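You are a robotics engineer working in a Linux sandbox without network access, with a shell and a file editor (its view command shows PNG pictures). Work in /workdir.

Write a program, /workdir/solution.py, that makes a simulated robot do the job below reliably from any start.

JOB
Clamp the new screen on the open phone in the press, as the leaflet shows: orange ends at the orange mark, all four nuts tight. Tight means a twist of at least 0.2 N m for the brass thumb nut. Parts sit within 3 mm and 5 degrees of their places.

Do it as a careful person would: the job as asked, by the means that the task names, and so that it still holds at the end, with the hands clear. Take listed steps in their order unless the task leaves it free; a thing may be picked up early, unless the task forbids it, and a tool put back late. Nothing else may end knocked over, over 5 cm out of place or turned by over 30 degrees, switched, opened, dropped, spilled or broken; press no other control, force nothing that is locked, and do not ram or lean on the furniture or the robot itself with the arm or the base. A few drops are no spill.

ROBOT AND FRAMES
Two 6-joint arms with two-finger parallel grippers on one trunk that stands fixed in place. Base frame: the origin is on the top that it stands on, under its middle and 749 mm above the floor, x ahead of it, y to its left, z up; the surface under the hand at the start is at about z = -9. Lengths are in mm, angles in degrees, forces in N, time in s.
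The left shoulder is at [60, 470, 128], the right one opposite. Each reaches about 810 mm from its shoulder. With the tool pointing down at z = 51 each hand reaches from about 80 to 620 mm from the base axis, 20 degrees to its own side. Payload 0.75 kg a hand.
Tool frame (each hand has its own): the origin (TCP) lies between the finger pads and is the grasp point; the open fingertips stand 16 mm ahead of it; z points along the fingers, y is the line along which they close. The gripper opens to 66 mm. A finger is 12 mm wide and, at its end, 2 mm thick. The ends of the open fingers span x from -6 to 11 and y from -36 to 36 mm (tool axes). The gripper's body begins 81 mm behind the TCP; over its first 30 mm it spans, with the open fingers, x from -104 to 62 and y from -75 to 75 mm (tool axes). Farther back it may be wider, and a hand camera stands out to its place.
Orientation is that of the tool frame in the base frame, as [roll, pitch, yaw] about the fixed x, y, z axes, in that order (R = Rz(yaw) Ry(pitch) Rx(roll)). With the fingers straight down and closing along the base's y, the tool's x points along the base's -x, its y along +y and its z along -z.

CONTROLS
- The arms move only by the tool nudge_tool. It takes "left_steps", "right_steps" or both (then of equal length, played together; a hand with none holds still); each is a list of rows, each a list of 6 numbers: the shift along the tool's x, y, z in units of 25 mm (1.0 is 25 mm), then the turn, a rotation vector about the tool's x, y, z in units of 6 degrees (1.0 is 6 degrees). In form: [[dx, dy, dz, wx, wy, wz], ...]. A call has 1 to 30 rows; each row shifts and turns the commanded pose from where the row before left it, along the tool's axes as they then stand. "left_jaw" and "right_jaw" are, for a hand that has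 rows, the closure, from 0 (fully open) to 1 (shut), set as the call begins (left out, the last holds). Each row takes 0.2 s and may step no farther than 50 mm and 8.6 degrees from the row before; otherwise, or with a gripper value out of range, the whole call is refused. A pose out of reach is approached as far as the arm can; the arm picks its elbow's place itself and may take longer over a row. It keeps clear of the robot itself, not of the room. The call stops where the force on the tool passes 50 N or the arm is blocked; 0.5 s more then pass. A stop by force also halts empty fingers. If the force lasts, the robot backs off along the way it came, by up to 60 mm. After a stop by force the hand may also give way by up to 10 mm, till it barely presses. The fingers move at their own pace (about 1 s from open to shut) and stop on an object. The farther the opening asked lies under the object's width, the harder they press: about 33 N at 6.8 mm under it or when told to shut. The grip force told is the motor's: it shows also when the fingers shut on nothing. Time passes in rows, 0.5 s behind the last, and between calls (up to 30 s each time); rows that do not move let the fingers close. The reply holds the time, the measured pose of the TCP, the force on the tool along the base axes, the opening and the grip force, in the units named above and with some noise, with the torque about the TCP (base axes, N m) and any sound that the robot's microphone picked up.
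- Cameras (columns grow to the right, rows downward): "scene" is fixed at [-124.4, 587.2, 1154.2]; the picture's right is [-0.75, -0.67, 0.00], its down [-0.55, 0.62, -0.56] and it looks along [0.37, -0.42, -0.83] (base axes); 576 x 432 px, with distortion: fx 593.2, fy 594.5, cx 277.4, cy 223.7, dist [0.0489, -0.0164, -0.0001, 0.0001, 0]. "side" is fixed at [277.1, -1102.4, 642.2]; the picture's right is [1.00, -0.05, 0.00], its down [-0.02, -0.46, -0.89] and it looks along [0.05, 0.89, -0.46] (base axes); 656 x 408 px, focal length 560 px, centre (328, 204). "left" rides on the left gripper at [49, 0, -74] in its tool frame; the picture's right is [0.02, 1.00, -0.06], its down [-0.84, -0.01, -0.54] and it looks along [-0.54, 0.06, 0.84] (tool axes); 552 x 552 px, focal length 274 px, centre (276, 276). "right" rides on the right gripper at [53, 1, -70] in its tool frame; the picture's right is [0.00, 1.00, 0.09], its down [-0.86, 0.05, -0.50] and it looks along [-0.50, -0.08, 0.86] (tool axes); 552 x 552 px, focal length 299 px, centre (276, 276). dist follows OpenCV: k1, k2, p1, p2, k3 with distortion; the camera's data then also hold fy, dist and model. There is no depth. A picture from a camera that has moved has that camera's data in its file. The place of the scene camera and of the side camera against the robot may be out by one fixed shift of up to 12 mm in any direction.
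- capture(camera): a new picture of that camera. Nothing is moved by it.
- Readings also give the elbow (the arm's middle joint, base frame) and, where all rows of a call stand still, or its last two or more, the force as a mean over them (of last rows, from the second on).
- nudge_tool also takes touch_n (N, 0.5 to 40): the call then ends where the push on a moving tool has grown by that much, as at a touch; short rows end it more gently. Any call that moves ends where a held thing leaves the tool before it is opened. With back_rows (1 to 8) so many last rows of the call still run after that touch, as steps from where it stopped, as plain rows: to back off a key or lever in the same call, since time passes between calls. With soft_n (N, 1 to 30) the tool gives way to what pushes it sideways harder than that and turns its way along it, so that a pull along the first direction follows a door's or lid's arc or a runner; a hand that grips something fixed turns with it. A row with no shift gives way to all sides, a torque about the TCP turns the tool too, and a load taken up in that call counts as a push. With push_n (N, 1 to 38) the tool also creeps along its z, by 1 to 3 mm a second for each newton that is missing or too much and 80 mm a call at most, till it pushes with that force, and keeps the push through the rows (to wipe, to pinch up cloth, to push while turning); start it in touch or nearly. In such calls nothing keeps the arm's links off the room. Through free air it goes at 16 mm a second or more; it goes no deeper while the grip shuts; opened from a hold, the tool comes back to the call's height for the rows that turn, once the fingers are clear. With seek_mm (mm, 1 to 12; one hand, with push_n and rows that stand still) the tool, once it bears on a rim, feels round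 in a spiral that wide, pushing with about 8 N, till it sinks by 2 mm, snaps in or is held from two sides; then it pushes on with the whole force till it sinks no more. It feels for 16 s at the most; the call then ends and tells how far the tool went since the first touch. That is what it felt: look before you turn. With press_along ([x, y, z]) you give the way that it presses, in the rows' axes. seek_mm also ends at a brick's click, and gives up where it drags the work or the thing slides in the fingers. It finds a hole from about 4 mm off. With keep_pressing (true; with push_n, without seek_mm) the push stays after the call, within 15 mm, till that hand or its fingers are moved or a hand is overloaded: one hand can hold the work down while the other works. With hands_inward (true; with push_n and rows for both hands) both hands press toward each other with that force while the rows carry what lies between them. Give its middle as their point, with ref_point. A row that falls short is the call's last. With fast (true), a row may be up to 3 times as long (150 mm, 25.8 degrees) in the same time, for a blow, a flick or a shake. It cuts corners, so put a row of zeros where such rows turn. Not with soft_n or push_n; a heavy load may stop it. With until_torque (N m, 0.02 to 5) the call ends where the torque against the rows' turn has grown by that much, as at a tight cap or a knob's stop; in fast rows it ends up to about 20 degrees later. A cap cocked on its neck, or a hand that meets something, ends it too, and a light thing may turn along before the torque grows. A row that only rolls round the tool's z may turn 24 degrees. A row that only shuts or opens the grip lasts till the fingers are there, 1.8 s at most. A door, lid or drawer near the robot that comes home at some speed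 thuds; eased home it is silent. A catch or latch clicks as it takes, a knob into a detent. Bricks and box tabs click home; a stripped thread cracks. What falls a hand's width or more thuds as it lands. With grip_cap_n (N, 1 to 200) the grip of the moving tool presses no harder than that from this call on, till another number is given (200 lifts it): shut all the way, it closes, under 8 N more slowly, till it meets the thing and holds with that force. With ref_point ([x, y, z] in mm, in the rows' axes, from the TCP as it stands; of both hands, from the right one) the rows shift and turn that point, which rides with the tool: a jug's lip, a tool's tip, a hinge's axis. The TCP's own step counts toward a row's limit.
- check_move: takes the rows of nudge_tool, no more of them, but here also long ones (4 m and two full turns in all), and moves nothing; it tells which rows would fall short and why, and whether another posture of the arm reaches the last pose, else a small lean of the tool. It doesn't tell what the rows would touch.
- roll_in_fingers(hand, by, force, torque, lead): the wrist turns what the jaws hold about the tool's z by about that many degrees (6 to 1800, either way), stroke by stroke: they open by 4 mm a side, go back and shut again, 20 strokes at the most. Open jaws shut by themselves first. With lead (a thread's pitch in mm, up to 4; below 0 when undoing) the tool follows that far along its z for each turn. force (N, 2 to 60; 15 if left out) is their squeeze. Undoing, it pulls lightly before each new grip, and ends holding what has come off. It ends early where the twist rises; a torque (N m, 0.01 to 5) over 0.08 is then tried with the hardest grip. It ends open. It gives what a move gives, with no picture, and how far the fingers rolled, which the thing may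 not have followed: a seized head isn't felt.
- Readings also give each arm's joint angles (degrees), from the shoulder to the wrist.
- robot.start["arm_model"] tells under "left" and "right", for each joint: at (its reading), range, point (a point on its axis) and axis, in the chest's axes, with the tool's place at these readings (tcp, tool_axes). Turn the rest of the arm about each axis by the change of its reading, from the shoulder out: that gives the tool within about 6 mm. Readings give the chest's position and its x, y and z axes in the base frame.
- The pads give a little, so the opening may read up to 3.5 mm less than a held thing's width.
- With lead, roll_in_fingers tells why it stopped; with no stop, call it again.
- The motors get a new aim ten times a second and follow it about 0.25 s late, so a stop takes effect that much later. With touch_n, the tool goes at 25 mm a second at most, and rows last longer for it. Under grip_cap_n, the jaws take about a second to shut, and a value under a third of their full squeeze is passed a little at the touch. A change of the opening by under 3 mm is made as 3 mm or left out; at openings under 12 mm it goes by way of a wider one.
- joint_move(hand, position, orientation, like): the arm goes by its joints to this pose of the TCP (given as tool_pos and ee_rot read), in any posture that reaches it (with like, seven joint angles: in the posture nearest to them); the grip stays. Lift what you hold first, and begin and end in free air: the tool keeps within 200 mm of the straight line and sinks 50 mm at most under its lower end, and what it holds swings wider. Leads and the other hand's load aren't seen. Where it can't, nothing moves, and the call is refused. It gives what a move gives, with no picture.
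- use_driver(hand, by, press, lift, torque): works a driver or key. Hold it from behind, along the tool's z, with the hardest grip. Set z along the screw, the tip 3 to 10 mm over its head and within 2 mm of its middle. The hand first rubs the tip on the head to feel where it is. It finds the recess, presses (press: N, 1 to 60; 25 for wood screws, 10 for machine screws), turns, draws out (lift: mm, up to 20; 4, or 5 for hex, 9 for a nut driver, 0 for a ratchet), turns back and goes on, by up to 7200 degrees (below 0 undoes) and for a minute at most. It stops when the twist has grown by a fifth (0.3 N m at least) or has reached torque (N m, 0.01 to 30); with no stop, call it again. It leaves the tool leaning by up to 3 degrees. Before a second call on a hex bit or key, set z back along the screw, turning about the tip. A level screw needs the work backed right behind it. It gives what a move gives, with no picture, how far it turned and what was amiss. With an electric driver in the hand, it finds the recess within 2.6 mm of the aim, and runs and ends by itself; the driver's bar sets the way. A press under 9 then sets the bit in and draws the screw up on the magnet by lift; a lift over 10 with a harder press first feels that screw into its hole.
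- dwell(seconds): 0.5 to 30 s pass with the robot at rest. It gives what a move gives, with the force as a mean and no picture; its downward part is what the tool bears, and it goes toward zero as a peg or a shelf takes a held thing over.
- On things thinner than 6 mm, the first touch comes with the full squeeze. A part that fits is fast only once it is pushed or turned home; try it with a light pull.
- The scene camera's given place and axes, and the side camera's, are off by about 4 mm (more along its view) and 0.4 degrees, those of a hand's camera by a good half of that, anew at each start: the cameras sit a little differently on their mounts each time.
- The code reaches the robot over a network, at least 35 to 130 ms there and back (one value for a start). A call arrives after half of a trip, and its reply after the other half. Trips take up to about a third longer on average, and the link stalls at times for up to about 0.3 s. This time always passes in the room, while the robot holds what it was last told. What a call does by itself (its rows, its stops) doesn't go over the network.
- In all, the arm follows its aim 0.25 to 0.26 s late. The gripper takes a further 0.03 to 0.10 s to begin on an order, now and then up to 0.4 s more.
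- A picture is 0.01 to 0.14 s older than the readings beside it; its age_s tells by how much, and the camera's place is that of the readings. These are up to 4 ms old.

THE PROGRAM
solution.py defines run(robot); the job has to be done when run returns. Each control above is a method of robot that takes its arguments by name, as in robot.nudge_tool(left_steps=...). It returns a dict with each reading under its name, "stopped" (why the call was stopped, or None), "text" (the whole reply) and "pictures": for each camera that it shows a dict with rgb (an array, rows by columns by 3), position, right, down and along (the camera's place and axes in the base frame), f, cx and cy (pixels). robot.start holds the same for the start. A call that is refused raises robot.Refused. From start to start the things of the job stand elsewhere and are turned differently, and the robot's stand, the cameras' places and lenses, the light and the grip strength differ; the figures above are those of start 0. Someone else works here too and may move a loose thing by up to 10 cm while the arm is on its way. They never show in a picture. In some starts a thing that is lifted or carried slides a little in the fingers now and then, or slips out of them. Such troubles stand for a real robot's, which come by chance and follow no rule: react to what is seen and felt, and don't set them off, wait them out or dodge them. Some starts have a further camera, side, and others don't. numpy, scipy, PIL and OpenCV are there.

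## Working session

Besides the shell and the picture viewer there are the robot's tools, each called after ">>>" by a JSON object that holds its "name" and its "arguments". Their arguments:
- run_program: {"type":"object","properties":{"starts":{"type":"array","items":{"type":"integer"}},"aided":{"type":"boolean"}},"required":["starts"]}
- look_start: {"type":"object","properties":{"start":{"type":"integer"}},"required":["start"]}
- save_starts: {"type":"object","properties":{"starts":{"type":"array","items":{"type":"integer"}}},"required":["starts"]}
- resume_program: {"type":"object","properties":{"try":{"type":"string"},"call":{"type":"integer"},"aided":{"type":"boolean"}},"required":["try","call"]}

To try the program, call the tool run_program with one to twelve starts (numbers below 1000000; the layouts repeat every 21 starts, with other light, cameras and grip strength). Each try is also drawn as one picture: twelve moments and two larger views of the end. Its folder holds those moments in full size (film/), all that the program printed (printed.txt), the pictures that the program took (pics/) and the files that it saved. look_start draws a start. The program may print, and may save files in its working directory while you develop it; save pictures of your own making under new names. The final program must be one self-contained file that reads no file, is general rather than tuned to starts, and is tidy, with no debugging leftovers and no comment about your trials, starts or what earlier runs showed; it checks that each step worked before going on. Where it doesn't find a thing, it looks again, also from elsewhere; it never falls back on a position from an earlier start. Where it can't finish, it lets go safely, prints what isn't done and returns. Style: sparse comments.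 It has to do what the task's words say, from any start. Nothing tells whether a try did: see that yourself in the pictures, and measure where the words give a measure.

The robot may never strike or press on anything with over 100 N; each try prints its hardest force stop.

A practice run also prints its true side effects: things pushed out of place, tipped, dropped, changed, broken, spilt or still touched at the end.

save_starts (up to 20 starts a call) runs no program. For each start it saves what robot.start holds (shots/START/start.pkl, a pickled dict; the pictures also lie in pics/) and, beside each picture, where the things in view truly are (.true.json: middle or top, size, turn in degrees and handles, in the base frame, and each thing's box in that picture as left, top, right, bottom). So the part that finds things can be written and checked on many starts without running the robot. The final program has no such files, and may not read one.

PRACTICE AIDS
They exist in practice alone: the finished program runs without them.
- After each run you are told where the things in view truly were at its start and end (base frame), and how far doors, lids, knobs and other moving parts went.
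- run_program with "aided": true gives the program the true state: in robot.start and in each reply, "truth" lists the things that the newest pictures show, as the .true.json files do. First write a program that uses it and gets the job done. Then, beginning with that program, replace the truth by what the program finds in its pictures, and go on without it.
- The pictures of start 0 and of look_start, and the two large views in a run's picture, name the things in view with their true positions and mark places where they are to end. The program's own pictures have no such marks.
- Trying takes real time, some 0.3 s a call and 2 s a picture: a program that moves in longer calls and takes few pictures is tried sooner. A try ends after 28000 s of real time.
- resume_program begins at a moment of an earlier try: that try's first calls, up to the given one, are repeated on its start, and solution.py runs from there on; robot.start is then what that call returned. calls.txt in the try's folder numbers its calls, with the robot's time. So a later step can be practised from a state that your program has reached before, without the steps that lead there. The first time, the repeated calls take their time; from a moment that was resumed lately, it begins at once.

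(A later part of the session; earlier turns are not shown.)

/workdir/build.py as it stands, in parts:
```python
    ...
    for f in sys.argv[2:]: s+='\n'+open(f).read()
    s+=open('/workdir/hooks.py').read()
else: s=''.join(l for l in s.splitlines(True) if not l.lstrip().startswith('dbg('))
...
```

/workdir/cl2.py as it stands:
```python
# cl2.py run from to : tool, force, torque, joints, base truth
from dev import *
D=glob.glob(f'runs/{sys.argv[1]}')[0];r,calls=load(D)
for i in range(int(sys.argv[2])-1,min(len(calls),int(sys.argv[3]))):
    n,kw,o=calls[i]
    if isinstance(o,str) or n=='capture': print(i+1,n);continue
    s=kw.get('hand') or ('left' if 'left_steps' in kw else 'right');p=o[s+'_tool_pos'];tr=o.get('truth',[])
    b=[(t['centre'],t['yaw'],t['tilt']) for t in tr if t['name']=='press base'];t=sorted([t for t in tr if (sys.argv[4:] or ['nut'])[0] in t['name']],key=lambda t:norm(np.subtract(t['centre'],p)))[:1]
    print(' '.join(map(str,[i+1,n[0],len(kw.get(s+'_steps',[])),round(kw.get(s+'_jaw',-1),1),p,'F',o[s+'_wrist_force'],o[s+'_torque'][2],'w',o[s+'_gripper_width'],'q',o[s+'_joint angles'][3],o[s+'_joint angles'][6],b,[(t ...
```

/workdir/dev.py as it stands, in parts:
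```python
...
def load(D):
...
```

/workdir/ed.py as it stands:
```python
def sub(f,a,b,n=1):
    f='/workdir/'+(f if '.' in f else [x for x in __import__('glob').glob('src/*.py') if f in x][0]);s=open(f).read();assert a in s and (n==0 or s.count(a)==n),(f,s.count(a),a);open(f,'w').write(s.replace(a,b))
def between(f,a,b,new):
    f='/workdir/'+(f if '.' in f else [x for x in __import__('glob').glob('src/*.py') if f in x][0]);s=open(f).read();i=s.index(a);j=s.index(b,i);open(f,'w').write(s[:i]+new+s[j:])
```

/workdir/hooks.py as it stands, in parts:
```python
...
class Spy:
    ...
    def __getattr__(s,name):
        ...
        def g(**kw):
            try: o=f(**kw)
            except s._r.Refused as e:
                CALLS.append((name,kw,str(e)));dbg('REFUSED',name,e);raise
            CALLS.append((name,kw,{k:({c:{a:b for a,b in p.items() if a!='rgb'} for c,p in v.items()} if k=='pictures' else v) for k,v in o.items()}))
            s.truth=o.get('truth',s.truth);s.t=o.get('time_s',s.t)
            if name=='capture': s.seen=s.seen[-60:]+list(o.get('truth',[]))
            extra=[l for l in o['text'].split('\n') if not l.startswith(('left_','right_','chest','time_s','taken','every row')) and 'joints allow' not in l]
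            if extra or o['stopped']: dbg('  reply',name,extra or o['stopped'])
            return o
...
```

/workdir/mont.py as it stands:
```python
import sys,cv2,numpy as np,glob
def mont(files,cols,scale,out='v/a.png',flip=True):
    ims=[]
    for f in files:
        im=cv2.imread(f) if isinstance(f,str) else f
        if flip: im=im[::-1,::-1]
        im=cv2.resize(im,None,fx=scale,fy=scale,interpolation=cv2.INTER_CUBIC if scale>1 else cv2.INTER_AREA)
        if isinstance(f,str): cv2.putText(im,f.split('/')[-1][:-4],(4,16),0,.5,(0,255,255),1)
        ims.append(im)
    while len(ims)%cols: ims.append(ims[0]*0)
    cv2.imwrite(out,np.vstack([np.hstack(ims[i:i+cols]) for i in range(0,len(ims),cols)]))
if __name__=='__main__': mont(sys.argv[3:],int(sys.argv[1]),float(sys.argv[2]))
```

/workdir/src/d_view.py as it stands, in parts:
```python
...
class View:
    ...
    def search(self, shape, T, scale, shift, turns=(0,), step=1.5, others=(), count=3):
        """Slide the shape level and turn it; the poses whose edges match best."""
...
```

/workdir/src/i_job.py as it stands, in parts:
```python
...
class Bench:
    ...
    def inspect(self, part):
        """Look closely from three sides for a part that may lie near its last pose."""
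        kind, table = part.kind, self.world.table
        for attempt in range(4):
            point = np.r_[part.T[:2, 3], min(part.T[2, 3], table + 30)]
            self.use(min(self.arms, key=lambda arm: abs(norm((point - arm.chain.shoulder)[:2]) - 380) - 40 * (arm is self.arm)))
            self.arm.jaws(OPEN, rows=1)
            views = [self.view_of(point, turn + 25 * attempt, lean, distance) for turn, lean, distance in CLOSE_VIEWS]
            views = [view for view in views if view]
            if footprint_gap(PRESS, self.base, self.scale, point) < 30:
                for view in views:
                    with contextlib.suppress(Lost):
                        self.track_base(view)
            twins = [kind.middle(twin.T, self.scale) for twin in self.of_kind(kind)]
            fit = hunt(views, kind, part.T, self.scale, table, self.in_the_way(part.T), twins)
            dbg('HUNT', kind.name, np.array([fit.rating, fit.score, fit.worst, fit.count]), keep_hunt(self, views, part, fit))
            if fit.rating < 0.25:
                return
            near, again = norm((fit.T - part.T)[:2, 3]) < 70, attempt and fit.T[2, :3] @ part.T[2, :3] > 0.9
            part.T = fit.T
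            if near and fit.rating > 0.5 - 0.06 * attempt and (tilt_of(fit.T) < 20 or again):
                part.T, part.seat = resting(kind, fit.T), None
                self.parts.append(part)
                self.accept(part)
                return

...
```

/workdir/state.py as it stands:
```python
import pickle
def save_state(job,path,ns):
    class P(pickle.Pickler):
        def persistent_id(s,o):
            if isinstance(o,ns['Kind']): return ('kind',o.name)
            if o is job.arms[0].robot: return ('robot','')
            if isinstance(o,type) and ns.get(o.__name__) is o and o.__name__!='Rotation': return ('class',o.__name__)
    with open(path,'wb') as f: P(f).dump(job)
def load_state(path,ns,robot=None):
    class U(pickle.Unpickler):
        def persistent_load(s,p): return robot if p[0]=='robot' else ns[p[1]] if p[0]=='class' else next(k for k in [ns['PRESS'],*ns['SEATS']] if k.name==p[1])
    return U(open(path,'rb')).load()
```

```bash
cd /workdir; cat sm.py; python3 sm.py 025 | cut -c1-260; grep -h rss runs/025*/out.txt | awk '{print $3}' | sort -n | tail -1; cat runs/025*/printed.txt | head
```

```text
# summary of runs: sm.py 021
import sys,glob,re
for D in sorted(sum([glob.glob(f'runs/{a}*') for a in sys.argv[1:]],[]),key=lambda d:(d.split('_')[0],int(d.split('start')[1]))):
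    try: L=open(D+'/out.txt').read().split('\n')
    except: continue
    n=lambda s:sum(s in l for l in L)
    print('==',D[5:],'L',int(D.split('start')[1])%21,L[-2][:40],'moves',n('=== MOVE'),'SLID',n('SLID'),'downs',n('] down'),'nutdowns',n('nut down'),'hard',*[re.findall(r'\] (\[[^\]]*\]) \d',l)[-1].replace('0.','.') for l in L if 'stroke' in l and '[]' not in l],open(D+'/printed.txt').read()[:200].strip())
    for l in L:
        if re.search('TROUBLE|HUNT|REFUSED|reply|Error',l): print('   ',re.sub(' +',' ',l)[:190])
== 025_start1 L 1 [1115] cpu 98 t 1676.2 moves 17 SLID 2 downs 14 nutdowns 4 hard [.22 .21 .15 .07 .07 .2  .25 .2  .16] [.23 .24 .23 .1  .15] [.24 .3  .2  .04 .07 .2 ] [.18 .1  .11 .03 .11 .22 .23 .19 .1 ] [.21 .27 .26 .08 .09 .21] [.17 .22 .22 .08 .13] [.21 .
    [150] TROUBLE the nest has been moved
    [157] TROUBLE the nest has been moved
== 025_start3 L 3 [1022] cpu 107 t 1550.5 moves 13 SLID 5 downs 12 nutdowns 4 hard [.17 .28 .33 .34 .41] [.42] [.24 .32 .38] [.36] [.17 .2  .38] [.38] [.28 .35 .36] [.18 .19 .2  .32 .35 .38] 
    [123] HUNT nest [ 0.56 0.66 0.58 219.9 ] [655. 290. 10.] yaw -78 tilt 1 from [652. 290. -4.] TRUE [([653.0, 293.0, 10.0], -77.0, 0)]
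    [251] reply nudge_tool ['stopped in row 4 (right hand): the held thing left the tool; the commanded pose is now the measured one']
    [251] TROUBLE the right arm stopped (stopped in row 4 (right hand): the held thing left the tool; the commanded pose is now the measured one)
    [268] HUNT screen [ 0.78 0.79 0.76 681.5 ] [342. 32. 26.] yaw -88 tilt 1 from [341. 31. 55.] TRUE [([343.0, 35.0, 25.0], -88.0, 0)]
== 025_start7 L 7 [888] cpu 84 t 1306.5 moves 14 SLID 4 downs 14 nutdowns 4 hard [.21 .22 .3  .35 .47] [.4] [.29 .37] [.29 .17 .3  .41] [.16 .26 .27 .2  .26 .32 .45] [.17 .42] [.34 .4 ] [.27 .19 .31 .44] 
== 025_start10 L 10 [1060] cpu 104 t 1612.7 moves 18 SLID 0 downs 14 nutdowns 4 hard [.21 .22 .3  .42] [ .33  .3   .13  .28  .32 -.11] [.41] [.21 .27 .37] [.34 .32 .24 .16 .06 .28 .38] [.16 .07 .27 .41] [.34 .44] [.24 .4 ] 
    [89] TROUBLE the bed has been moved
    [122] TROUBLE something is in the left arm's way
    [374] HUNT plate [ 0.68 0.73 0.62 388.4 ] [ 432. -224. 13.] yaw 82 tilt 2 from [ 431. -238. 12.] TRUE [([436.0, -222.0, 13.0], -98.0, 0)]
== 025_start11 L 11 [1219] cpu 93 t 1923.1 moves 15 SLID 2 downs 14 nutdowns 4 hard [.24 .38] [.28 .29 .3  .03 .19] [.3  .33 .26 .03] [.34 .32 .04 .15 .22] [.26 .36] [.3  .33 .32 .17 .2 ] [.3  .24 .32 .29] [.28 .25 .26 .11 .16] 
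== 025_start14 L 14 [958] cpu 85 t 1409.6 moves 16 SLID 4 downs 14 nutdowns 5 hard [.2  .29 .37] [.35 .43] [.15 .26 .36] [.16 .21 .29 .39] [.38] [.18 .37] [.29 .29 .26 .18 .14 .2  .35 .4 ] [.3  .19 .2  .27 .38] 
    [89] TROUBLE the bed has been moved
    [96] TROUBLE the bed has been moved
    [325] HUNT plate [ 0.74 0.78 0.69 394.4 ] [ 273. -181. 9.] yaw 95 tilt 0 from [ 266. -199. 7.] TRUE [([275.0, -181.0, 6.0], -85.0, 0)]
== 025_start15 L 15 [1005] cpu 80 t 1540.9 moves 14 SLID 2 downs 14 nutdowns 4 hard [.3  .41] [.34 .31 .25 .1  .19 .3 ] [.24 .24 .25 .13 .05 .11 .31 .28 .26] [.16 .11 .01 .16 .36] [.19 .25 .3  .34 .37] [.23 .28 .27 .06 .16 .21] [.22 .32 .36] [ .25  .25  .14 -.
    [167] TROUBLE something is in the left arm's way
    [333] HUNT plate [ 0.68 0.7 0.64 420.4 ] [387. -83. 9.] yaw 94 tilt 1 from [373. -82. 9.] TRUE [([386.0, -83.0, 10.0], -86.0, 0)]
== 025_start16 L 16 [1036] cpu 99 t 1610.0 moves 17 SLID 3 downs 13 nutdowns 4 hard [.33 .29 .33 .3  .13] [.25 .31 .36] [.34 .39] [.17 .31 .31 .32 .13 .18] [.29 .35 .32 .22 .21 .14 .17 .36] [.18 .29 .38] [.39] [.23 .18 .05 .23 .38] 
    [93] HUNT bed [ 0.87 0.89 0.85 317.85] [ 26. 208. -1.] yaw -99 tilt 0 from [ 22. 215. -3.] TRUE [([24.0, 207.0, 1.0], -98.0, 0)]
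    [189] reply joint_move ['stopped (left hand): the held thing left the tool; the commanded pose is now the measured one']
    [189] TROUBLE the left arm stopped (stopped (left hand): the held thing left the tool; the commanded pose is now the measured one)
    [204] HUNT nest [ 0.68 0.73 0.61 510.1 ] [366. 50. 27.] yaw 93 tilt 0 from [366. 51. 30.] TRUE [([365.0, 51.0, 26.0], 93.0, 0)]
    [331] reply nudge_tool ['stopped in row 5 (right hand): the held thing left the tool; the commanded pose is now the measured one']
    [331] TROUBLE the right arm stopped (stopped in row 5 (right hand): the held thing left the tool; the commanded pose is now the measured one)
    [346] HUNT plate [ 0.74 0.76 0.72 411.4 ] [ 316. -299. 11.] yaw 95 tilt 2 from [ 317. -299. 45.] TRUE [([313.0, -299.0, 10.0], -85.0, 0)]
== 025_start17 L 17 [940] cpu 87 t 1430.6 moves 14 SLID 3 downs 14 nutdowns 4 hard [.27 .28 .32 .48] [.28 .21 .36] [.22 .37] [.24 .24 .34 .44] [.27 .37] [.29 .25 .3  .42] [.28 .33 .41] [.3  .31 .17 .35 .61] 
== 025_start18 L 18 [1350] cpu 141 t 2077.0 moves 20 SLID 6 downs 14 nutdowns 5 hard [.16 .13 .28 .33 .4 ] [.35 .29 .17 .11 .17 .33 .37] [.17 .24 .33 .26 .34 .35] [.18 .14 .27 .3  .33 .12 .16] [.28 .28 .38] [.38] [.31 .21 .09] [.18 .04 .21 .38] 
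    [645] reply nudge_tool ['stopped in row 10 (left hand): the held thing left the tool; the commanded pose is now the measured one']
    [645] TROUBLE the left arm stopped (stopped in row 10 (left hand): the held thing left the tool; the commanded pose is now the measured one)
    [660] HUNT nut [ 0.54 0.64 0.6 195.4 ] [289. 107. 14.] yaw -10 tilt 91 from [300. 98. 86.] TRUE [([291.0, 107.0, 13.0], -119.0, 90)]
    [670] HUNT nut [ 0.68 0.74 0.72 156.52] [289. 106. 13.] yaw -83 tilt 90 from [295. 103. 14.] TRUE [([291.0, 107.0, 13.0], -119.0, 90)]
    [680] HUNT nut [ 0.45 0.66 0.61 191.04] [288. 107. 14.] yaw 2 tilt 90 from [295. 103. 13.] TRUE [([291.0, 107.0, 13.0], -119.0, 90)]
    [687] HUNT nut [ 0.45 0.46 0.45 154.84] [285. 108. 13.] yaw 174 tilt 91 from [295. 103. 14.] TRUE [([291.0, 107.0, 13.0], -119.0, 90)]
    [694] TROUBLE something is in the left arm's way
    [703] TROUBLE the nut is not where it was
    [716] HUNT nut [ 0.47 0.67 0.62 181.34] [289. 107. 14.] yaw -12 tilt 90 from [281. 112. 14.] TRUE [([291.0, 107.0, 13.0], -119.0, 90)]
    [726] HUNT nut [ 0.62 0.69 0.65 165.44] [289. 107. 14.] yaw -10 tilt 91 from [295. 103. 14.] TRUE [([291.0, 107.0, 13.0], -119.0, 90)]
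    [787] reply nudge_tool ['stops so far: 1, the hardest at 50 N', 'stopped in row 4 (left hand): the force on the tool passed its limit at 50 N (the readings are from after the stop); the comm
    [788] reply joint_move ['stops so far: 1, the hardest at 50 N']
    [789] reply nudge_tool ['stops so far: 1, the hardest at 50 N']
    [790] reply nudge_tool ['stops so far: 1, the hardest at 50 N']
    [791] reply nudge_tool ['stops so far: 1, the hardest at 50 N']
    [792] reply nudge_tool ['stops so far: 1, the hardest at 50 N']
    [794] reply joint_move ['stops so far: 1, the hardest at 50 N']
    [795] reply joint_move ['stops so far: 1, the hardest at 50 N']
    [796] reply joint_move ['stops so far: 1, the hardest at 50 N']
    [797] reply joint_move ['stops so far: 1, the hardest at 50 N']
    [798] reply nudge_tool ['stops so far: 1, the hardest at 50 N']
    [799] reply nudge_tool ['stops so far: 1, the hardest at 50 N']
    [800] reply nudge_tool ['stops so far: 1, the hardest at 50 N']
    [801] reply nudge_tool ['stops so far: 1, the hardest at 50 N']
    [802] reply nudge_tool ['stops so far: 1, the hardest at 50 N']
    [804] reply joint_move ['stops so far: 1, the hardest at 50 N']
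    [805] reply joint_move ['stops so far: 1, the hardest at 50 N']
    [806] reply nudge_tool ['stops so far: 1, the hardest at 50 N']
    [807] reply nudge_tool ['stops so far: 1, the hardest at 50 N']
    [808] reply nudge_tool ['stops so far: 1, the hardest at 50 N']
    [809] reply nudge_tool ['stops so far: 1, the hardest at 50 N']
    [810] reply nudge_tool ['stops so far: 1, the hardest at 50 N']
    [812] reply joint_move ['stops so far: 1, the hardest at 50 N']
    [813] reply joint_move ['stops so far: 1, the hardest at 50 N']
    [814] reply joint_move ['stops so far: 1, the hardest at 50 N']
    [815] reply joint_move ['stops so far: 1, the hardest at 50 N']
    [816] reply nudge_tool ['stops so far: 1, the hardest at 50 N']
    [817] reply nudge_tool ['stops so far: 1, the hardest at 50 N']
    [818] reply nudge_tool ['stops so far: 1, the hardest at 50 N']
    [819] reply nudge_tool ['stops so far: 1, the hardest at 50 N']
    [821] reply joint_move ['stops so far: 1, the hardest at 50 N']
    [822] reply nudge_tool ['stops so far: 1, the hardest at 50 N']
    [823] reply nudge_tool ['stops so far: 1, the hardest at 50 N']
    [824] reply nudge_tool ['stops so far: 1, the hardest at 50 N']
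    [825] reply nudge_tool ['stops so far: 1, the hardest at 50 N']
    [826] reply nudge_tool ['stops so far: 1, the hardest at 50 N']
    [827] reply nudge_tool ['stops so far: 1, the hardest at 50 N']
    [828] reply nudge_tool ['stops so far: 1, the hardest at 50 N']
    [829] reply nudge_tool ['stops so far: 1, the hardest at 50 N']
    [830] reply nudge_tool ['stops so far: 1, the hardest at 50 N']
    [831] reply nudge_tool ['stops so far: 1, the hardest at 50 N']
    [832] reply nudge_tool ['stops so far: 1, the hardest at 50 N']
    [833] reply nudge_tool ['stops so far: 1, the hardest at 50 N']
    [834] reply nudge_tool ['stops so far: 1, the hardest at 50 N']
    [835] reply nudge_tool ['stops so far: 1, the hardest at 50 N']
    [836] reply nudge_tool ['stops so far: 1, the hardest at 50 N']
    [837] reply nudge_tool ['stops so far: 1, the hardest at 50 N']
    [838] reply nudge_tool ['stops so far: 1, the hardest at 50 N']
    [840] reply joint_move ['stops so far: 1, the hardest at 50 N']
    [841] reply nudge_tool ['stops so far: 1, the hardest at 50 N']
    [842] reply nudge_tool ['stops so far: 1, the hardest at 50 N']
    [843] reply nudge_tool ['stops so far: 1, the hardest at 50 N']
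    [844] reply nudge_tool ['stops so far: 1, the hardest at 50 N']
    [845] reply nudge_tool ['stops so far: 1, the hardest at 50 N']
    [846] reply nudge_tool ['stops so far: 1, the hardest at 50 N']
    [847] reply nudge_tool ['stops so far: 1, the hardest at 50 N']
    [848] reply nudge_tool ['stops so far: 1, the hardest at 50 N']
    [849] reply nudge_tool ['stops so far: 1, the hardest at 50 N']
    [850] reply nudge_tool ['stops so far: 1, the hardest at 50 N']
    [851] reply nudge_tool ['stops so far: 1, the hardest at 50 N']
    [852] reply nudge_tool ['stops so far: 1, the hardest at 50 N']
    [853] reply nudge_tool ['stops so far: 1, the hardest at 50 N']
    [854] reply nudge_tool ['stops so far: 1, the hardest at 50 N']
    [855] reply nudge_tool ['stops so far: 1, the hardest at 50 N']
    [856] reply nudge_tool ['stops so far: 1, the hardest at 50 N']
    [857] reply nudge_tool ['stops so far: 1, the hardest at 50 N']
    [859] reply joint_move ['stops so far: 1, the hardest at 50 N']
    [860] reply nudge_tool ['stops so far: 1, the hardest at 50 N']
    [861] reply nudge_tool ['stops so far: 1, the hardest at 50 N']
    [862] reply nudge_tool ['stops so far: 1, the hardest at 50 N']
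    [863] reply nudge_tool ['stops so far: 1, the hardest at 50 N']
    [864] reply nudge_tool ['stops so far: 1, the hardest at 50 N']
    [865] reply nudge_tool ['stops so far: 1, the hardest at 50 N']
    [866] reply nudge_tool ['stops so far: 1, the hardest at 50 N']
    [867] reply nudge_tool ['stops so far: 1, the hardest at 50 N']
    [868] reply nudge_tool ['stops so far: 1, the hardest at 50 N']
    [869] reply nudge_tool ['stops so far: 1, the hardest at 50 N']
    [870] reply nudge_tool ['stops so far: 1, the hardest at 50 N']
    [871] reply nudge_tool ['stops so far: 1, the hardest at 50 N']
    [872] reply nudge_tool ['stops so far: 1, the hardest at 50 N']
    [873] reply nudge_tool ['stops so far: 1, the hardest at 50 N']
    [874] reply nudge_tool ['stops so far: 1, the hardest at 50 N']
    [875] reply nudge_tool ['stops so far: 1, the hardest at 50 N']
    [876] reply nudge_tool ['stops so far: 1, the hardest at 50 N']
    [878] reply joint_move ['stops so far: 1, the hardest at 50 N']
    [879] reply nudge_tool ['stops so far: 1, the hardest at 50 N']
    [880] reply nudge_tool ['stops so far: 1, the hardest at 50 N']
    [881] reply nudge_tool ['stops so far: 1, the hardest at 50 N']
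    [882] reply nudge_tool ['stops so far: 1, the hardest at 50 N']
    [883] reply nudge_tool ['stops so far: 1, the hardest at 50 N']
    [884] reply nudge_tool ['stops so far: 1, the hardest at 50 N']
    [885] reply nudge_tool ['stops so far: 1, the hardest at 50 N']
    [886] reply nudge_tool ['stops so far: 1, the hardest at 50 N']
    [887] reply nudge_tool ['stops so far: 1, the hardest at 50 N']
    [888] reply nudge_tool ['stops so far: 1, the hardest at 50 N']
    [889] reply nudge_tool ['stops so far: 1, the hardest at 50 N']
    [890] reply nudge_tool ['stops so far: 1, the hardest at 50 N']
    [891] reply nudge_tool ['stops so far: 1, the hardest at 50 N']
    [892] reply nudge_tool ['stops so far: 1, the hardest at 50 N']
    [893] reply nudge_tool ['stops so far: 1, the hardest at 50 N']
    [894] reply nudge_tool ['stops so far: 1, the hardest at 50 N']
    [895] reply nudge_tool ['stops so far: 1, the hardest at 50 N']
    [897] reply joint_move ['stops so far: 1, the hardest at 50 N']
    [898] reply joint_move ['stops so far: 1, the hardest at 50 N']
    [899] reply joint_move ['stops so far: 1, the hardest at 50 N']
    [900] reply nudge_tool ['stops so far: 1, the hardest at 50 N']
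    [901] reply nudge_tool ['stops so far: 1, the hardest at 50 N']
    [902] reply nudge_tool ['stops so far: 1, the hardest at 50 N']
    [903] reply nudge_tool ['stops so far: 1, the hardest at 50 N']
    [904] reply nudge_tool ['stops so far: 1, the hardest at 50 N']
    [905] reply nudge_tool ['stops so far: 1, the hardest at 50 N']
    [906] reply nudge_tool ['stops so far: 1, the hardest at 50 N']
    [907] reply nudge_tool ['stops so far: 1, the hardest at 50 N']
    [908] reply nudge_tool ['stops so far: 1, the hardest at 50 N']
    [909] reply nudge_tool ['stops so far: 1, the hardest at 50 N']
    [910] reply nudge_tool ['stops so far: 1, the hardest at 50 N']
    [911] reply nudge_tool ['stops so far: 1, the hardest at 50 N']
    [912] reply nudge_tool ['stops so far: 1, the hardest at 50 N']
    [913] reply nudge_tool ['stops so far: 1, the hardest at 50 N']
    [914] reply nudge_tool ['stops so far: 1, the hardest at 50 N']
    [915] reply nudge_tool ['stops so far: 1, the hardest at 50 N']
    [916] reply nudge_tool ['stops so far: 1, the hardest at 50 N']
    [917] reply nudge_tool ['stops so far: 1, the hardest at 50 N']
    [918] reply nudge_tool ['stops so far: 1, the hardest at 50 N']
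< truncated lines 176-348 >
...ly nudge_tool ['stops so far: 1, the hardest at 50 N']
    [1115] reply nudge_tool ['stops so far: 1, the hardest at 50 N']
    [1116] reply nudge_tool ['stops so far: 1, the hardest at 50 N']
    [1117] reply nudge_tool ['stops so far: 1, the hardest at 50 N']
    [1118] reply nudge_tool ['stops so far: 1, the hardest at 50 N']
    [1119] reply nudge_tool ['stops so far: 1, the hardest at 50 N']
    [1120] reply nudge_tool ['stops so far: 1, the hardest at 50 N']
    [1121] reply nudge_tool ['stops so far: 1, the hardest at 50 N']
    [1122] reply nudge_tool ['stops so far: 1, the hardest at 50 N']
    [1123] reply nudge_tool ['stops so far: 1, the hardest at 50 N']
    [1124] reply nudge_tool ['stops so far: 1, the hardest at 50 N']
    [1125] reply nudge_tool ['stops so far: 1, the hardest at 50 N']
    [1126] reply nudge_tool ['stops so far: 1, the hardest at 50 N']
    [1127] reply nudge_tool ['stops so far: 1, the hardest at 50 N']
    [1128] reply nudge_tool ['stops so far: 1, the hardest at 50 N']
    [1129] reply nudge_tool ['stops so far: 1, the hardest at 50 N']
    [1131] reply joint_move ['stops so far: 1, the hardest at 50 N']
    [1132] reply joint_move ['stops so far: 1, the hardest at 50 N']
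    [1133] reply joint_move ['stops so far: 1, the hardest at 50 N']
    [1134] reply nudge_tool ['stops so far: 1, the hardest at 50 N']
    [1135] reply nudge_tool ['stops so far: 1, the hardest at 50 N']
    [1136] reply nudge_tool ['stops so far: 1, the hardest at 50 N']
    [1137] reply nudge_tool ['stops so far: 1, the hardest at 50 N']
    [1138] reply joint_move ['stops so far: 1, the hardest at 50 N']
    [1139] reply nudge_tool ['stops so far: 1, the hardest at 50 N']
    [1140] reply nudge_tool ['stops so far: 1, the hardest at 50 N']
    [1141] reply joint_move ['stops so far: 1, the hardest at 50 N']
    [1142] reply nudge_tool ['stops so far: 1, the hardest at 50 N']
    [1143] reply nudge_tool ['stops so far: 1, the hardest at 50 N']
    [1144] reply joint_move ['stops so far: 1, the hardest at 50 N']
    [1146] reply nudge_tool ['stops so far: 1, the hardest at 50 N']
    [1147] reply joint_move ['stops so far: 1, the hardest at 50 N']
    [1149] reply nudge_tool ['stops so far: 1, the hardest at 50 N']
    [1150] reply joint_move ['stops so far: 1, the hardest at 50 N']
    [1152] reply nudge_tool ['stops so far: 1, the hardest at 50 N']
    [1153] reply joint_move ['stops so far: 1, the hardest at 50 N']
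    [1154] reply nudge_tool ['stops so far: 1, the hardest at 50 N']
    [1155] reply nudge_tool ['stops so far: 1, the hardest at 50 N']
    [1156] reply joint_move ['stops so far: 1, the hardest at 50 N']
    [1158] reply nudge_tool ['stops so far: 1, the hardest at 50 N']
    [1159] reply joint_move ['stops so far: 1, the hardest at 50 N']
    [1161] reply nudge_tool ['stops so far: 1, the hardest at 50 N']
    [1162] reply joint_move ['stops so far: 1, the hardest at 50 N']
    [1163] reply joint_move ['stops so far: 1, the hardest at 50 N']
    [1164] reply joint_move ['stops so far: 1, the hardest at 50 N']
    [1165] reply nudge_tool ['stops so far: 1, the hardest at 50 N']
    [1166] reply nudge_tool ['stops so far: 1, the hardest at 50 N']
    [1167] reply nudge_tool ['stops so far: 1, the hardest at 50 N']
    [1168] reply joint_move ['stops so far: 1, the hardest at 50 N']
    [1169] reply nudge_tool ['stops so far: 1, the hardest at 50 N']
    [1170] reply joint_move ['stops so far: 1, the hardest at 50 N']
    [1171] reply nudge_tool ['stops so far: 1, the hardest at 50 N']
    [1172] reply nudge_tool ['stops so far: 1, the hardest at 50 N']
    [1173] reply joint_move ['stops so far: 1, the hardest at 50 N']
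    [1175] reply nudge_tool ['stops so far: 1, the hardest at 50 N']
    [1176] reply joint_move ['stops so far: 1, the hardest at 50 N']
    [1178] reply nudge_tool ['stops so far: 1, the hardest at 50 N']
    [1179] reply joint_move ['stops so far: 1, the hardest at 50 N']
    [1181] reply nudge_tool ['stops so far: 1, the hardest at 50 N']
    [1182] reply joint_move ['stops so far: 1, the hardest at 50 N']
    [1183] reply nudge_tool ['stops so far: 1, the hardest at 50 N']
    [1184] reply nudge_tool ['stops so far: 1, the hardest at 50 N']
    [1185] reply joint_move ['stops so far: 1, the hardest at 50 N']
    [1187] reply nudge_tool ['stops so far: 1, the hardest at 50 N']
    [1188] reply joint_move ['stops so far: 1, the hardest at 50 N']
    [1190] reply nudge_tool ['stops so far: 1, the hardest at 50 N']
    [1191] reply joint_move ['stops so far: 1, the hardest at 50 N']
    [1193] reply nudge_tool ['stops so far: 1, the hardest at 50 N']
    [1194] reply nudge_tool ['stops so far: 1, the hardest at 50 N']
    [1195] reply nudge_tool ['stops so far: 1, the hardest at 50 N']
    [1196] reply nudge_tool ['stops so far: 1, the hardest at 50 N']
    [1197] reply nudge_tool ['stops so far: 1, the hardest at 50 N']
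    [1198] reply nudge_tool ['stops so far: 1, the hardest at 50 N']
    [1199] reply nudge_tool ['stops so far: 1, the hardest at 50 N']
    [1201] reply joint_move ['stops so far: 1, the hardest at 50 N']
    [1202] reply joint_move ['stops so far: 1, the hardest at 50 N']
    [1203] reply joint_move ['stops so far: 1, the hardest at 50 N']
    [1204] reply nudge_tool ['stops so far: 1, the hardest at 50 N']
    [1205] reply nudge_tool ['stops so far: 1, the hardest at 50 N']
    [1206] reply nudge_tool ['stops so far: 1, the hardest at 50 N']
    [1207] reply nudge_tool ['stops so far: 1, the hardest at 50 N']
    [1208] reply nudge_tool ['stops so far: 1, the hardest at 50 N']
    [1210] reply joint_move ['stops so far: 1, the hardest at 50 N']
    [1211] reply joint_move ['stops so far: 1, the hardest at 50 N']
    [1212] reply joint_move ['stops so far: 1, the hardest at 50 N']
    [1213] reply nudge_tool ['stops so far: 1, the hardest at 50 N']
    [1214] reply nudge_tool ['stops so far: 1, the hardest at 50 N']
    [1215] reply nudge_tool ['stops so far: 1, the hardest at 50 N']
    [1216] reply nudge_tool ['stops so far: 1, the hardest at 50 N']
    [1217] reply nudge_tool ['stops so far: 1, the hardest at 50 N']
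    [1219] reply joint_move ['stops so far: 1, the hardest at 50 N']
    [1220] reply joint_move ['stops so far: 1, the hardest at 50 N']
    [1221] reply joint_move ['stops so far: 1, the hardest at 50 N']
    [1222] reply nudge_tool ['stops so far: 1, the hardest at 50 N']
    [1223] reply nudge_tool ['stops so far: 1, the hardest at 50 N']
    [1224] reply nudge_tool ['stops so far: 1, the hardest at 50 N']
    [1225] reply nudge_tool ['stops so far: 1, the hardest at 50 N']
    [1227] reply joint_move ['stops so far: 1, the hardest at 50 N']
    [1228] reply nudge_tool ['stops so far: 1, the hardest at 50 N']
    [1229] reply nudge_tool ['stops so far: 1, the hardest at 50 N']
    [1230] reply nudge_tool ['stops so far: 1, the hardest at 50 N']
    [1231] reply nudge_tool ['stops so far: 1, the hardest at 50 N']
    [1232] reply nudge_tool ['stops so far: 1, the hardest at 50 N']
    [1233] reply nudge_tool ['stops so far: 1, the hardest at 50 N']
    [1234] reply nudge_tool ['stops so far: 1, the hardest at 50 N']
    [1235] reply nudge_tool ['stops so far: 1, the hardest at 50 N']
    [1236] reply nudge_tool ['stops so far: 1, the hardest at 50 N']
    [1237] reply nudge_tool ['stops so far: 1, the hardest at 50 N']
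    [1238] reply nudge_tool ['stops so far: 1, the hardest at 50 N']
    [1239] reply nudge_tool ['stops so far: 1, the hardest at 50 N']
    [1240] reply nudge_tool ['stops so far: 1, the hardest at 50 N']
    [1241] reply nudge_tool ['stops so far: 1, the hardest at 50 N']
    [1242] reply nudge_tool ['stops so far: 1, the hardest at 50 N']
    [1243] reply nudge_tool ['stops so far: 1, the hardest at 50 N']
    [1244] reply nudge_tool ['stops so far: 1, the hardest at 50 N']
    [1246] reply joint_move ['stops so far: 1, the hardest at 50 N']
    [1247] reply joint_move ['stops so far: 1, the hardest at 50 N']
    [1248] reply joint_move ['stops so far: 1, the hardest at 50 N']
    [1249] reply joint_move ['stops so far: 1, the hardest at 50 N']
    [1250] reply nudge_tool ['stops so far: 1, the hardest at 50 N']
    [1251] reply nudge_tool ['stops so far: 1, the hardest at 50 N']
    [1252] reply nudge_tool ['stops so far: 1, the hardest at 50 N']
    [1253] reply nudge_tool ['stops so far: 1, the hardest at 50 N']
    [1254] reply nudge_tool ['stops so far: 1, the hardest at 50 N']
    [1255] reply nudge_tool ['stops so far: 1, the hardest at 50 N']
    [1256] reply nudge_tool ['stops so far: 1, the hardest at 50 N']
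    [1257] reply nudge_tool ['stops so far: 1, the hardest at 50 N']
    [1258] reply nudge_tool ['stops so far: 1, the hardest at 50 N']
    [1259] reply nudge_tool ['stops so far: 1, the hardest at 50 N']
    [1260] reply nudge_tool ['stops so far: 1, the hardest at 50 N']
    [1261] reply nudge_tool ['stops so far: 1, the hardest at 50 N']
    [1262] reply nudge_tool ['stops so far: 1, the hardest at 50 N']
    [1263] reply nudge_tool ['stops so far: 1, the hardest at 50 N']
    [1264] reply nudge_tool ['stops so far: 1, the hardest at 50 N']
    [1265] reply nudge_tool ['stops so far: 1, the hardest at 50 N']
    [1266] reply nudge_tool ['stops so far: 1, the hardest at 50 N']
    [1268] reply joint_move ['stops so far: 1, the hardest at 50 N']
    [1269] reply nudge_tool ['stops so far: 1, the hardest at 50 N']
    [1270] reply nudge_tool ['stops so far: 1, the hardest at 50 N']
    [1271] reply nudge_tool ['stops so far: 1, the hardest at 50 N']
    [1272] reply nudge_tool ['stops so far: 1, the hardest at 50 N']
    [1273] reply nudge_tool ['stops so far: 1, the hardest at 50 N']
    [1274] reply nudge_tool ['stops so far: 1, the hardest at 50 N']
    [1275] reply nudge_tool ['stops so far: 1, the hardest at 50 N']
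    [1276] reply nudge_tool ['stops so far: 1, the hardest at 50 N']
    [1277] reply nudge_tool ['stops so far: 1, the hardest at 50 N']
    [1278] reply nudge_tool ['stops so far: 1, the hardest at 50 N']
    [1279] reply nudge_tool ['stops so far: 1, the hardest at 50 N']
    [1280] reply nudge_tool ['stops so far: 1, the hardest at 50 N']
    [1281] reply nudge_tool ['stops so far: 1, the hardest at 50 N']
    [1282] reply nudge_tool ['stops so far: 1, the hardest at 50 N']
    [1283] reply nudge_tool ['stops so far: 1, the hardest at 50 N']
    [1284] reply nudge_tool ['stops so far: 1, the hardest at 50 N']
    [1285] reply nudge_tool ['stops so far: 1, the hardest at 50 N']
    [1287] reply joint_move ['stops so far: 1, the hardest at 50 N']
    [1288] reply nudge_tool ['stops so far: 1, the hardest at 50 N']
    [1289] reply nudge_tool ['stops so far: 1, the hardest at 50 N']
    [1290] reply nudge_tool ['stops so far: 1, the hardest at 50 N']
    [1291] reply nudge_tool ['stops so far: 1, the hardest at 50 N']
    [1292] reply nudge_tool ['stops so far: 1, the hardest at 50 N']
    [1293] reply nudge_tool ['stops so far: 1, the hardest at 50 N']
    [1294] reply nudge_tool ['stops so far: 1, the hardest at 50 N']
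    [1295] reply nudge_tool ['stops so far: 1, the hardest at 50 N']
    [1296] reply nudge_tool ['stops so far: 1, the hardest at 50 N']
    [1297] reply nudge_tool ['stops so far: 1, the hardest at 50 N']
    [1298] reply nudge_tool ['stops so far: 1, the hardest at 50 N']
    [1299] reply nudge_tool ['stops so far: 1, the hardest at 50 N']
    [1300] reply nudge_tool ['stops so far: 1, the hardest at 50 N']
    [1301] reply nudge_tool ['stops so far: 1, the hardest at 50 N']
    [1302] reply nudge_tool ['stops so far: 1, the hardest at 50 N']
    [1303] reply nudge_tool ['stops so far: 1, the hardest at 50 N']
    [1304] reply nudge_tool ['stops so far: 1, the hardest at 50 N']
    [1306] reply joint_move ['stops so far: 1, the hardest at 50 N']
    [1307] reply joint_move ['stops so far: 1, the hardest at 50 N']
    [1308] reply nudge_tool ['stops so far: 1, the hardest at 50 N']
    [1309] reply nudge_tool ['stops so far: 1, the hardest at 50 N']
    [1310] reply nudge_tool ['stops so far: 1, the hardest at 50 N']
    [1311] reply nudge_tool ['stops so far: 1, the hardest at 50 N']
    [1312] reply nudge_tool ['stops so far: 1, the hardest at 50 N']
    [1313] reply nudge_tool ['stops so far: 1, the hardest at 50 N']
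    [1314] reply nudge_tool ['stops so far: 1, the hardest at 50 N']
    [1315] reply nudge_tool ['stops so far: 1, the hardest at 50 N']
    [1316] reply nudge_tool ['stops so far: 1, the hardest at 50 N']
    [1317] reply nudge_tool ['stops so far: 1, the hardest at 50 N']
    [1318] reply nudge_tool ['stops so far: 1, the hardest at 50 N']
    [1319] reply nudge_tool ['stops so far: 1, the hardest at 50 N']
    [1320] reply nudge_tool ['stops so far: 1, the hardest at 50 N']
    [1321] reply nudge_tool ['stops so far: 1, the hardest at 50 N']
    [1322] reply nudge_tool ['stops so far: 1, the hardest at 50 N']
    [1323] reply nudge_tool ['stops so far: 1, the hardest at 50 N']
    [1324] reply nudge_tool ['stops so far: 1, the hardest at 50 N']
    [1326] reply joint_move ['stops so far: 1, the hardest at 50 N']
    [1327] reply joint_move ['stops so far: 1, the hardest at 50 N']
    [1328] reply joint_move ['stops so far: 1, the hardest at 50 N']
    [1329] reply joint_move ['stops so far: 1, the hardest at 50 N']
    [1330] reply nudge_tool ['stops so far: 1, the hardest at 50 N']
    [1331] reply nudge_tool ['stops so far: 1, the hardest at 50 N']
    [1332] reply nudge_tool ['stops so far: 1, the hardest at 50 N']
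    [1333] reply nudge_tool ['stops so far: 1, the hardest at 50 N']
    [1334] reply nudge_tool ['stops so far: 1, the hardest at 50 N']
    [1335] reply nudge_tool ['stops so far: 1, the hardest at 50 N']
    [1336] reply nudge_tool ['stops so far: 1, the hardest at 50 N']
    [1337] reply nudge_tool ['stops so far: 1, the hardest at 50 N']
    [1338] reply nudge_tool ['stops so far: 1, the hardest at 50 N']
    [1340] reply joint_move ['stops so far: 1, the hardest at 50 N']
    [1341] reply nudge_tool ['stops so far: 1, the hardest at 50 N']
    [1342] reply nudge_tool ['stops so far: 1, the hardest at 50 N']
    [1343] reply nudge_tool ['stops so far: 1, the hardest at 50 N']
    [1344] reply nudge_tool ['stops so far: 1, the hardest at 50 N']
    [1345] reply nudge_tool ['stops so far: 1, the hardest at 50 N']
    [1346] reply nudge_tool ['stops so far: 1, the hardest at 50 N']
    [1347] reply nudge_tool ['stops so far: 1, the hardest at 50 N']
    [1348] reply joint_move ['stops so far: 1, the hardest at 50 N']
    [1349] reply nudge_tool ['stops so far: 1, the hardest at 50 N']
    [1350] reply joint_move ['stops so far: 1, the hardest at 50 N']
== 025_start20 L 20 [1119] cpu 100 t 1681.7 moves 15 SLID 1 downs 14 nutdowns 4 hard [.4] [.27 .36] [.24 .33 .36] [.45] [.31 .36] [.42] [.15 .2  .32 .38] [.34 .25 .27 .46] 
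359
```

```bash
cd /workdir && cat > /tmp/e.py <<'EOF'
from ed import *
sub('sm.py',"if re.search('TROUBLE|HUNT|REFUSED|reply|Error',l): print('   ',re.sub(' +',' ',l)[:190])","if re.search('TROUBLE|HUNT|REFUSED|Error|passed its',l): print('   ',re.sub(' +',' ',l).replace('; the commanded pose is now the measured one','')[:150])")
sub('sm.py',"*[re.findall(r'\\] (\\[[^\\]]*\\]) \\d',l)[-1].replace('0.','.') for l in L if 'stroke' in l and '[]' not in l]","*[str(max(map(float,re.findall(r'\\] \\[([^\\]]*)\\] \\d',l)[-1].split())))[1:] for l in L if 'stroke' in l and '[]' not in l]")
sub('hooks.py',"'taken','every row'","'taken','every row','stops so far'")
sub('i_job',"fit.T[2, :3] @ part.T[2, :3] > 0.9","fit.T[:3, 2] @ part.T[:3, 2] > 0.9")
EOF
python3 /tmp/e.py; grep -v "stops so far" runs/025_start18/out.txt > /tmp/o && cp /tmp/o runs/025_start18/out.txt; cat lg.sh; grep stroke runs/025_start1/out.txt | grep -v '\[\]' | sed 's/0\././g;s/  */ /g' | cut -c1-140 | head -30
```

```text
lg () 
{ 
    awk -v a=$2 -v b=$3 '{n=substr($1,2)+0} n>=a&&n<=b' runs/$1/out.txt | cut -c1-170
}
[543] stroke 188.0 [.03 .08 .04 .06 .09 .19] [.22 .21 .15 .07 .07 .2 .25 .2 .16] 25.0 -19 .07
[556] stroke 1885.0 [.03 .08 .04 .06 .09 .19] [.23 .24 .23 .1 .15] 24.0 -129 .07
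[570] stroke 189.0 [.03 .08 .04 .06 .09 .19] [.24 .3 .2 .04 .07 .2 ] 24.0 -125 .07
[703] stroke 192.0 [.04 .08 .05 .07 .15 .16] [.18 .1 .11 .03 .11 .22 .23 .19 .1 ] 25.0 20 .08
[717] stroke 193.0 [.04 .08 .05 .07 .15 .16] [.21 .27 .26 .08 .09 .21] 24.0 -120 .08
[731] stroke 1945.0 [.04 .08 .05 .07 .15 .16] [.17 .22 .22 .08 .13] 24.0 -120 .08
[747] stroke 196.0 [.04 .08 .05 .07 .15 .16] [.21 .24 .23 .11 .15 .18] 24.0 -115 .08
[761] stroke 1975.0 [.04 .08 .05 .07 .15 .16] [.2 .21 .23 .03 .12] 24.0 -120 .08
[776] stroke 199.0 [.04 .08 .05 .07 .15 .16] [.19 .23 .26 .13 .06 .14] 24.0 -115 .08
[921] stroke 174.0 [.05 .05 .09 .05 .07 .17] [.27 .17 .2 .08 .09 .24 .25 .23 .19] 25.0 121 .07
[935] stroke 174.0 [.05 .05 .09 .05 .07 .17] [ .16 .17 .12 -.14 .18 .28 .24 .23 .05] 24.5 -114 .07
[1093] stroke 192.0 [.06 .07 .05 .08 .13 .19] [.26 .31 .27 .17 .1 .03 .13 .29 .27] 24.7 20 .07
[1110] stroke 192.0 [.06 .07 .05 .08 .13 .19] [ .15 .17 .04 -.03 .22 .31 .24 .06 .07] 24.0 -115 .07
```

```bash
cd /workdir && . ./lg.sh; lg 025_start10 105 125 | cut -c1-170; python3 cl2.py 025_start10 117 123 nest | cut -c1-150; lg 025_start15 150 168 | cut -c1-170;  python3 cl2.py 025_start15 163 168 nest | cut -c1-150
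```

```text
[105] locate bed 0.87 0.83 106 [-0.28  0.27 -0.27 -0.03  0.02 -0.03]
[110] locate bed 0.88 0.84 106 [ 0.17  0.11 -0.1  -0.08 -0.08 -0.12]
[115] locate bed 0.87 0.81 106 [ 0.17 -0.38  0.04 -0.13 -0.17 -0.05]
[122] TROUBLE something is in the left arm's way
117 j 0 -1 [486.4 419.3 35.7] F [-6.3 -1.2 12.5] -0.2 w 52.1 q 97.8 95.5 [369 -19 33] -95 0 [539 241 15] -168 0
118 j 0 -1 [486.4 419.3 35.7] F [-5.2 -0.8 13.1] -0.17 w 52.1 q 97.8 95.5 [369 -19 33] -95 0 [539 241 15] -168 0
119 j 0 -1 [486.4 419.3 35.7] F [-5.8 -0.9 13.6] -0.13 w 52.1 q 97.8 95.5 [369 -19 33] -95 0 [539 241 15] -168 0
120 j 0 -1 [486.4 419.3 35.7] F [-5.8 -1.2 13.4] -0.17 w 52.1 q 97.8 95.5 [369 -19 33] -95 0 [539 241 15] -168 0
121 n 4 -1 [488.7 418 34.6] F [-9 -1.2 17.6] -0.39 w 51.7 q 98.1 95.5 [369 -19 33] -95 0 [539 241 15] -168 0
122 j 0 -1 [489.5 417.9 33.9] F [-11 -0.5 21.3] -0.34 w 51.7 q 98.2 95.6 [369 -19 33] -95 0 [539 241 15] -168 0
123 j 0 -1 [489.3 417 35.3] F [-1.1 0.2 1.2] -07 w 52.7 q 98.2 95.6 [369 -19 33] -95 0 [539 241 15] -168 0
[151] locate nest 0.72 0.65 124 [-1.96 -1.01  0.72 -0.07  0.05 -0.54]
[154] locate nest 0.66 0.63 134 [-0.11 -0.32 -0.3  -0.02  0.07 -0.14]
[160] locate nest 0.61 0.58 139 [-0.39 -0.21 -1.14 -0.25  0.24 -0.08]
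[167] TROUBLE something is in the left arm's way
163 j 0 -1 [546.9 388.8 50.4] F [-5.5 -0.2 6.2] 03 w 24.4 q 78.6 32.3 [356 127 28] -115 0 [546 381 10] 109 0
164 j 0 -1 [546.7 388.8 50.6] F [-3.6 0 6.4] 03 w 24.4 q 78.5 32.2 [356 127 28] -115 0 [546 381 10] 109 0
165 j 0 -1 [546.9 389 50.1] F [-3 1.5 5.4] -01 w 24.4 q 78.6 32.3 [356 127 28] -115 0 [546 381 10] 109 0
166 n 6 -1 [552.6 387.1 46] F [-7.7 -0.7 15.5] 0.24 w 24.4 q 79.3 32.3 [356 127 28] -115 0 [546 381 10] 109 0
167 j 0 -1 [554 386.5 45.1] F [-5.8 -1.3 18.2] 0.29 w 24.4 q 79.3 32.4 [356 127 28] -115 0 [546 381 10] 109 0
168 j 0 -1 [554.8 386.2 46.7] F [-1 -0.2 1.9] 01 w 24.4 q 79.3 32.5 [356 127 28] -115 0 [546 381 10] 109 0
```

```bash
cd /workdir && cat pv.py; . ./lg.sh; lg 025_start10 82 102 | cut -c1-130;  lg 025_start10 123 145 | grep -v locate | cut -c1-130; lg 025_start15 140 190 | grep "MOVE\|grasp"; python3 pv.py 025_start10 102 115 025_start15 151 160 2>&1 | tail -1
```

```text
# pv.py run cols scale call... : montage of the pictures taken at (or just before) my call numbers
from dev import *
D=glob.glob(f'runs/{sys.argv[1]}')[0];r,calls=load(D);fs=[]
for c in sys.argv[4:]:
    i=min(int(c),len(calls))-1
    while not(isinstance(calls[i][2],dict) and 'file' in calls[i][2]): i-=1
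    fs.append(calls[i][2]['file'])
mont(fs,int(sys.argv[2]),float(sys.argv[3]))
[86] locate bed 0.84 0.8 106 [-0.05 -1.98 -2.05 -0.14  0.12 -0.34]
[89] locate bed 0.84 0.8 68 [ 87.72 -41.63  -0.29  -0.2    0.    -5.62]
[89] TROUBLE the bed has been moved
[92] rss 260
[92] === MOVE bed [482.59 421.58  -2.05] 0 0 left (0, 8, 0, 0) 15.4 165.5
[96] locate bed 0.88 0.83 106 [-2.79  0.22 -0.1  -0.09 -0.09  1.2 ]
[99] locate bed 0.88 0.81 106 [ 0.25 -0.85  1.17 -0.11 -0.24 -0.05]
[126] rss 260
[126] === MOVE bed [482.69 419.04  -1.3 ] 0 0 left (180, 8, 0, 0) 15.4 194.4
[147] === MOVE nest [542.82 384.43  -2.78] 0 1 left (270, 0, 0, 0) 0.0 236.8
[171] === MOVE nest [545.12 382.66  -3.49] 0 1 left (90, 0, 0, 0) 1.3 261.7
[184] at grasp [ 0.23 -0.25 -0.55  0.02  0.11 -0.02] [1.3, 0.1, 2.4]
ValueError: invalid literal for int() with base 10: '025_start15'
```

```bash
cd /workdir; python3 pv.py 025_start10 3 0.7 96 102 115; grep -n "def mont" -A8 dev.py | head -14
```

```text
(no output)
```

```bash
cd /workdir && cat mont.py; ls -t v | head -3
```

```text
import sys,cv2,numpy as np,glob
def mont(files,cols,scale,out='v/a.png',flip=True):
    ims=[]
    for f in files:
        im=cv2.imread(f) if isinstance(f,str) else f
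        if flip: im=im[::-1,::-1]
        im=cv2.resize(im,None,fx=scale,fy=scale,interpolation=cv2.INTER_CUBIC if scale>1 else cv2.INTER_AREA)
        if isinstance(f,str): cv2.putText(im,f.split('/')[-1][:-4],(4,16),0,.5,(0,255,255),1)
        ims.append(im)
    while len(ims)%cols: ims.append(ims[0]*0)
    cv2.imwrite(out,np.vstack([np.hstack(ims[i:i+cols]) for i in range(0,len(ims),cols)]))
if __name__=='__main__': mont(sys.argv[3:],int(sys.argv[1]),float(sys.argv[2]))
a.png
lay1.png
lay0.png
```

View /workdir/v/a.png

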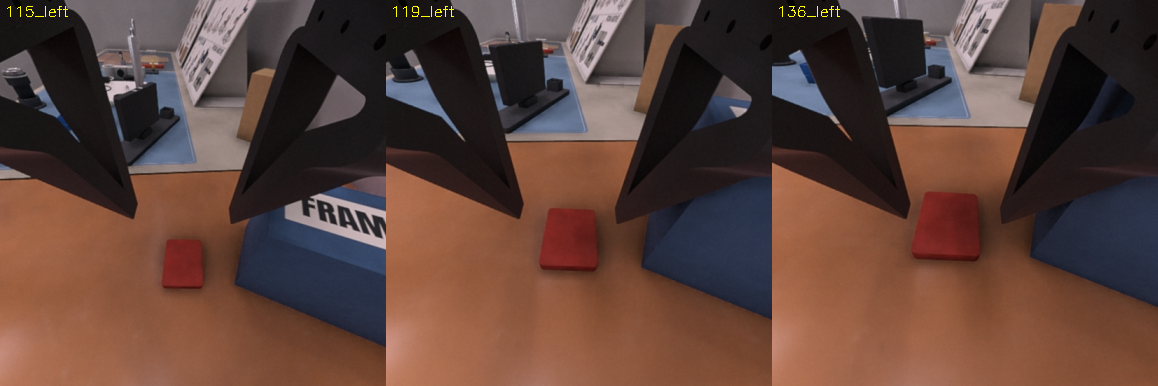

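```bash
cd /workdir && cat > /tmp/c.py <<'EOF'
import glob,json,pickle,collections
S=collections.defaultdict(dict)
for f in glob.glob('shots/*/pics/*.true.json')+glob.glob('shots/*/*.true.json'):
    k=int(f.split('/')[1])%21;d=json.load(open(f));d=d if isinstance(d,list) else d.get('things',d)
    for t in d: S[t['name']][k]=t
for n in S:
    c=[t['centre'] for t in S[n].values() if 'centre' in t]
    if c: 
        import numpy as np
        c=np.array(c);print(n,len(c),c.min(0),c.max(0),list(S[n].values())[0].get('size'))
print([(k,*map(int,t['centre'][:2]),int(t['yaw'])) for k,t in sorted(S['frame glue carton'].items())])
EOF
python3 /tmp/c.py | cut -c1-600
```

```text
press base 21 [178. -51.  22.] [377. 127.  33.] [174.0, 120.0, 61.0]
blue end nest 21 [28. -9.  5.] [539. 412.  15.] [24.0, 68.0, 28.0]
red bed block 21 [ 24. -40.  -6.] [516. 359.   4.] [43.0, 35.0, 8.0]
open phone body 21 [ 165. -284.    5.] [ 490. -111.   14.] [120.0, 56.0, 7.0]
new screen 21 [ 250. -286.    3.] [403. -95.  12.] [120.0, 56.0, 3.0]
green rubber pad 21 [ 403. -111.   -6.] [494.  73.   4.] [119.0, 55.0, 8.0]
pressure plate 21 [ 156. -299.    5.] [474. -83.  14.] [119.0, 56.0, 6.0]
black cross bar 21 [ 36. -91.  -5.] [552. 438.   4.] [17.0, 112.0, 9.0]
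brass thumb nut 21 [175. 194.  -3.] [458. 418.   7.] [26.0, 26.0, 14.0]
ribbed rest 19 [ 250. -286.   -4.] [ 400. -172.    5.] [155.0, 257.0, 11.0]
leaflet 16 [570. -55. 115.] [645. 145. 142.] [432.0, 198.0, 273.0]
silver shield can 1 [ 316. -440.   12.] [ 316. -440.   12.] [19.0, 19.0, 4.0]
green main board 6 [ 292. -487.    4.] [ 424. -383.   10.] [31.0, 54.0, 4.0]
phone frame 4 [ 378. -432.   11.] [ 455. -358.   12.] [147.0, 64.0, 10.0]
brown link board 2 [ 326. -453.    2.] [ 343. -439.    5.] [82.0, 9.0, 3.0]
frame glue carton 6 [515. 320.  33.] [651. 465.  69.] [146.0, 90.0, 69.0]
[(6, 584, 320, -30), (7, 651, 336, -64), (10, 613, 385, -31), (16, 615, 465, -111), (17, 587, 462, -105), (19, 515, 430, -58)]
```

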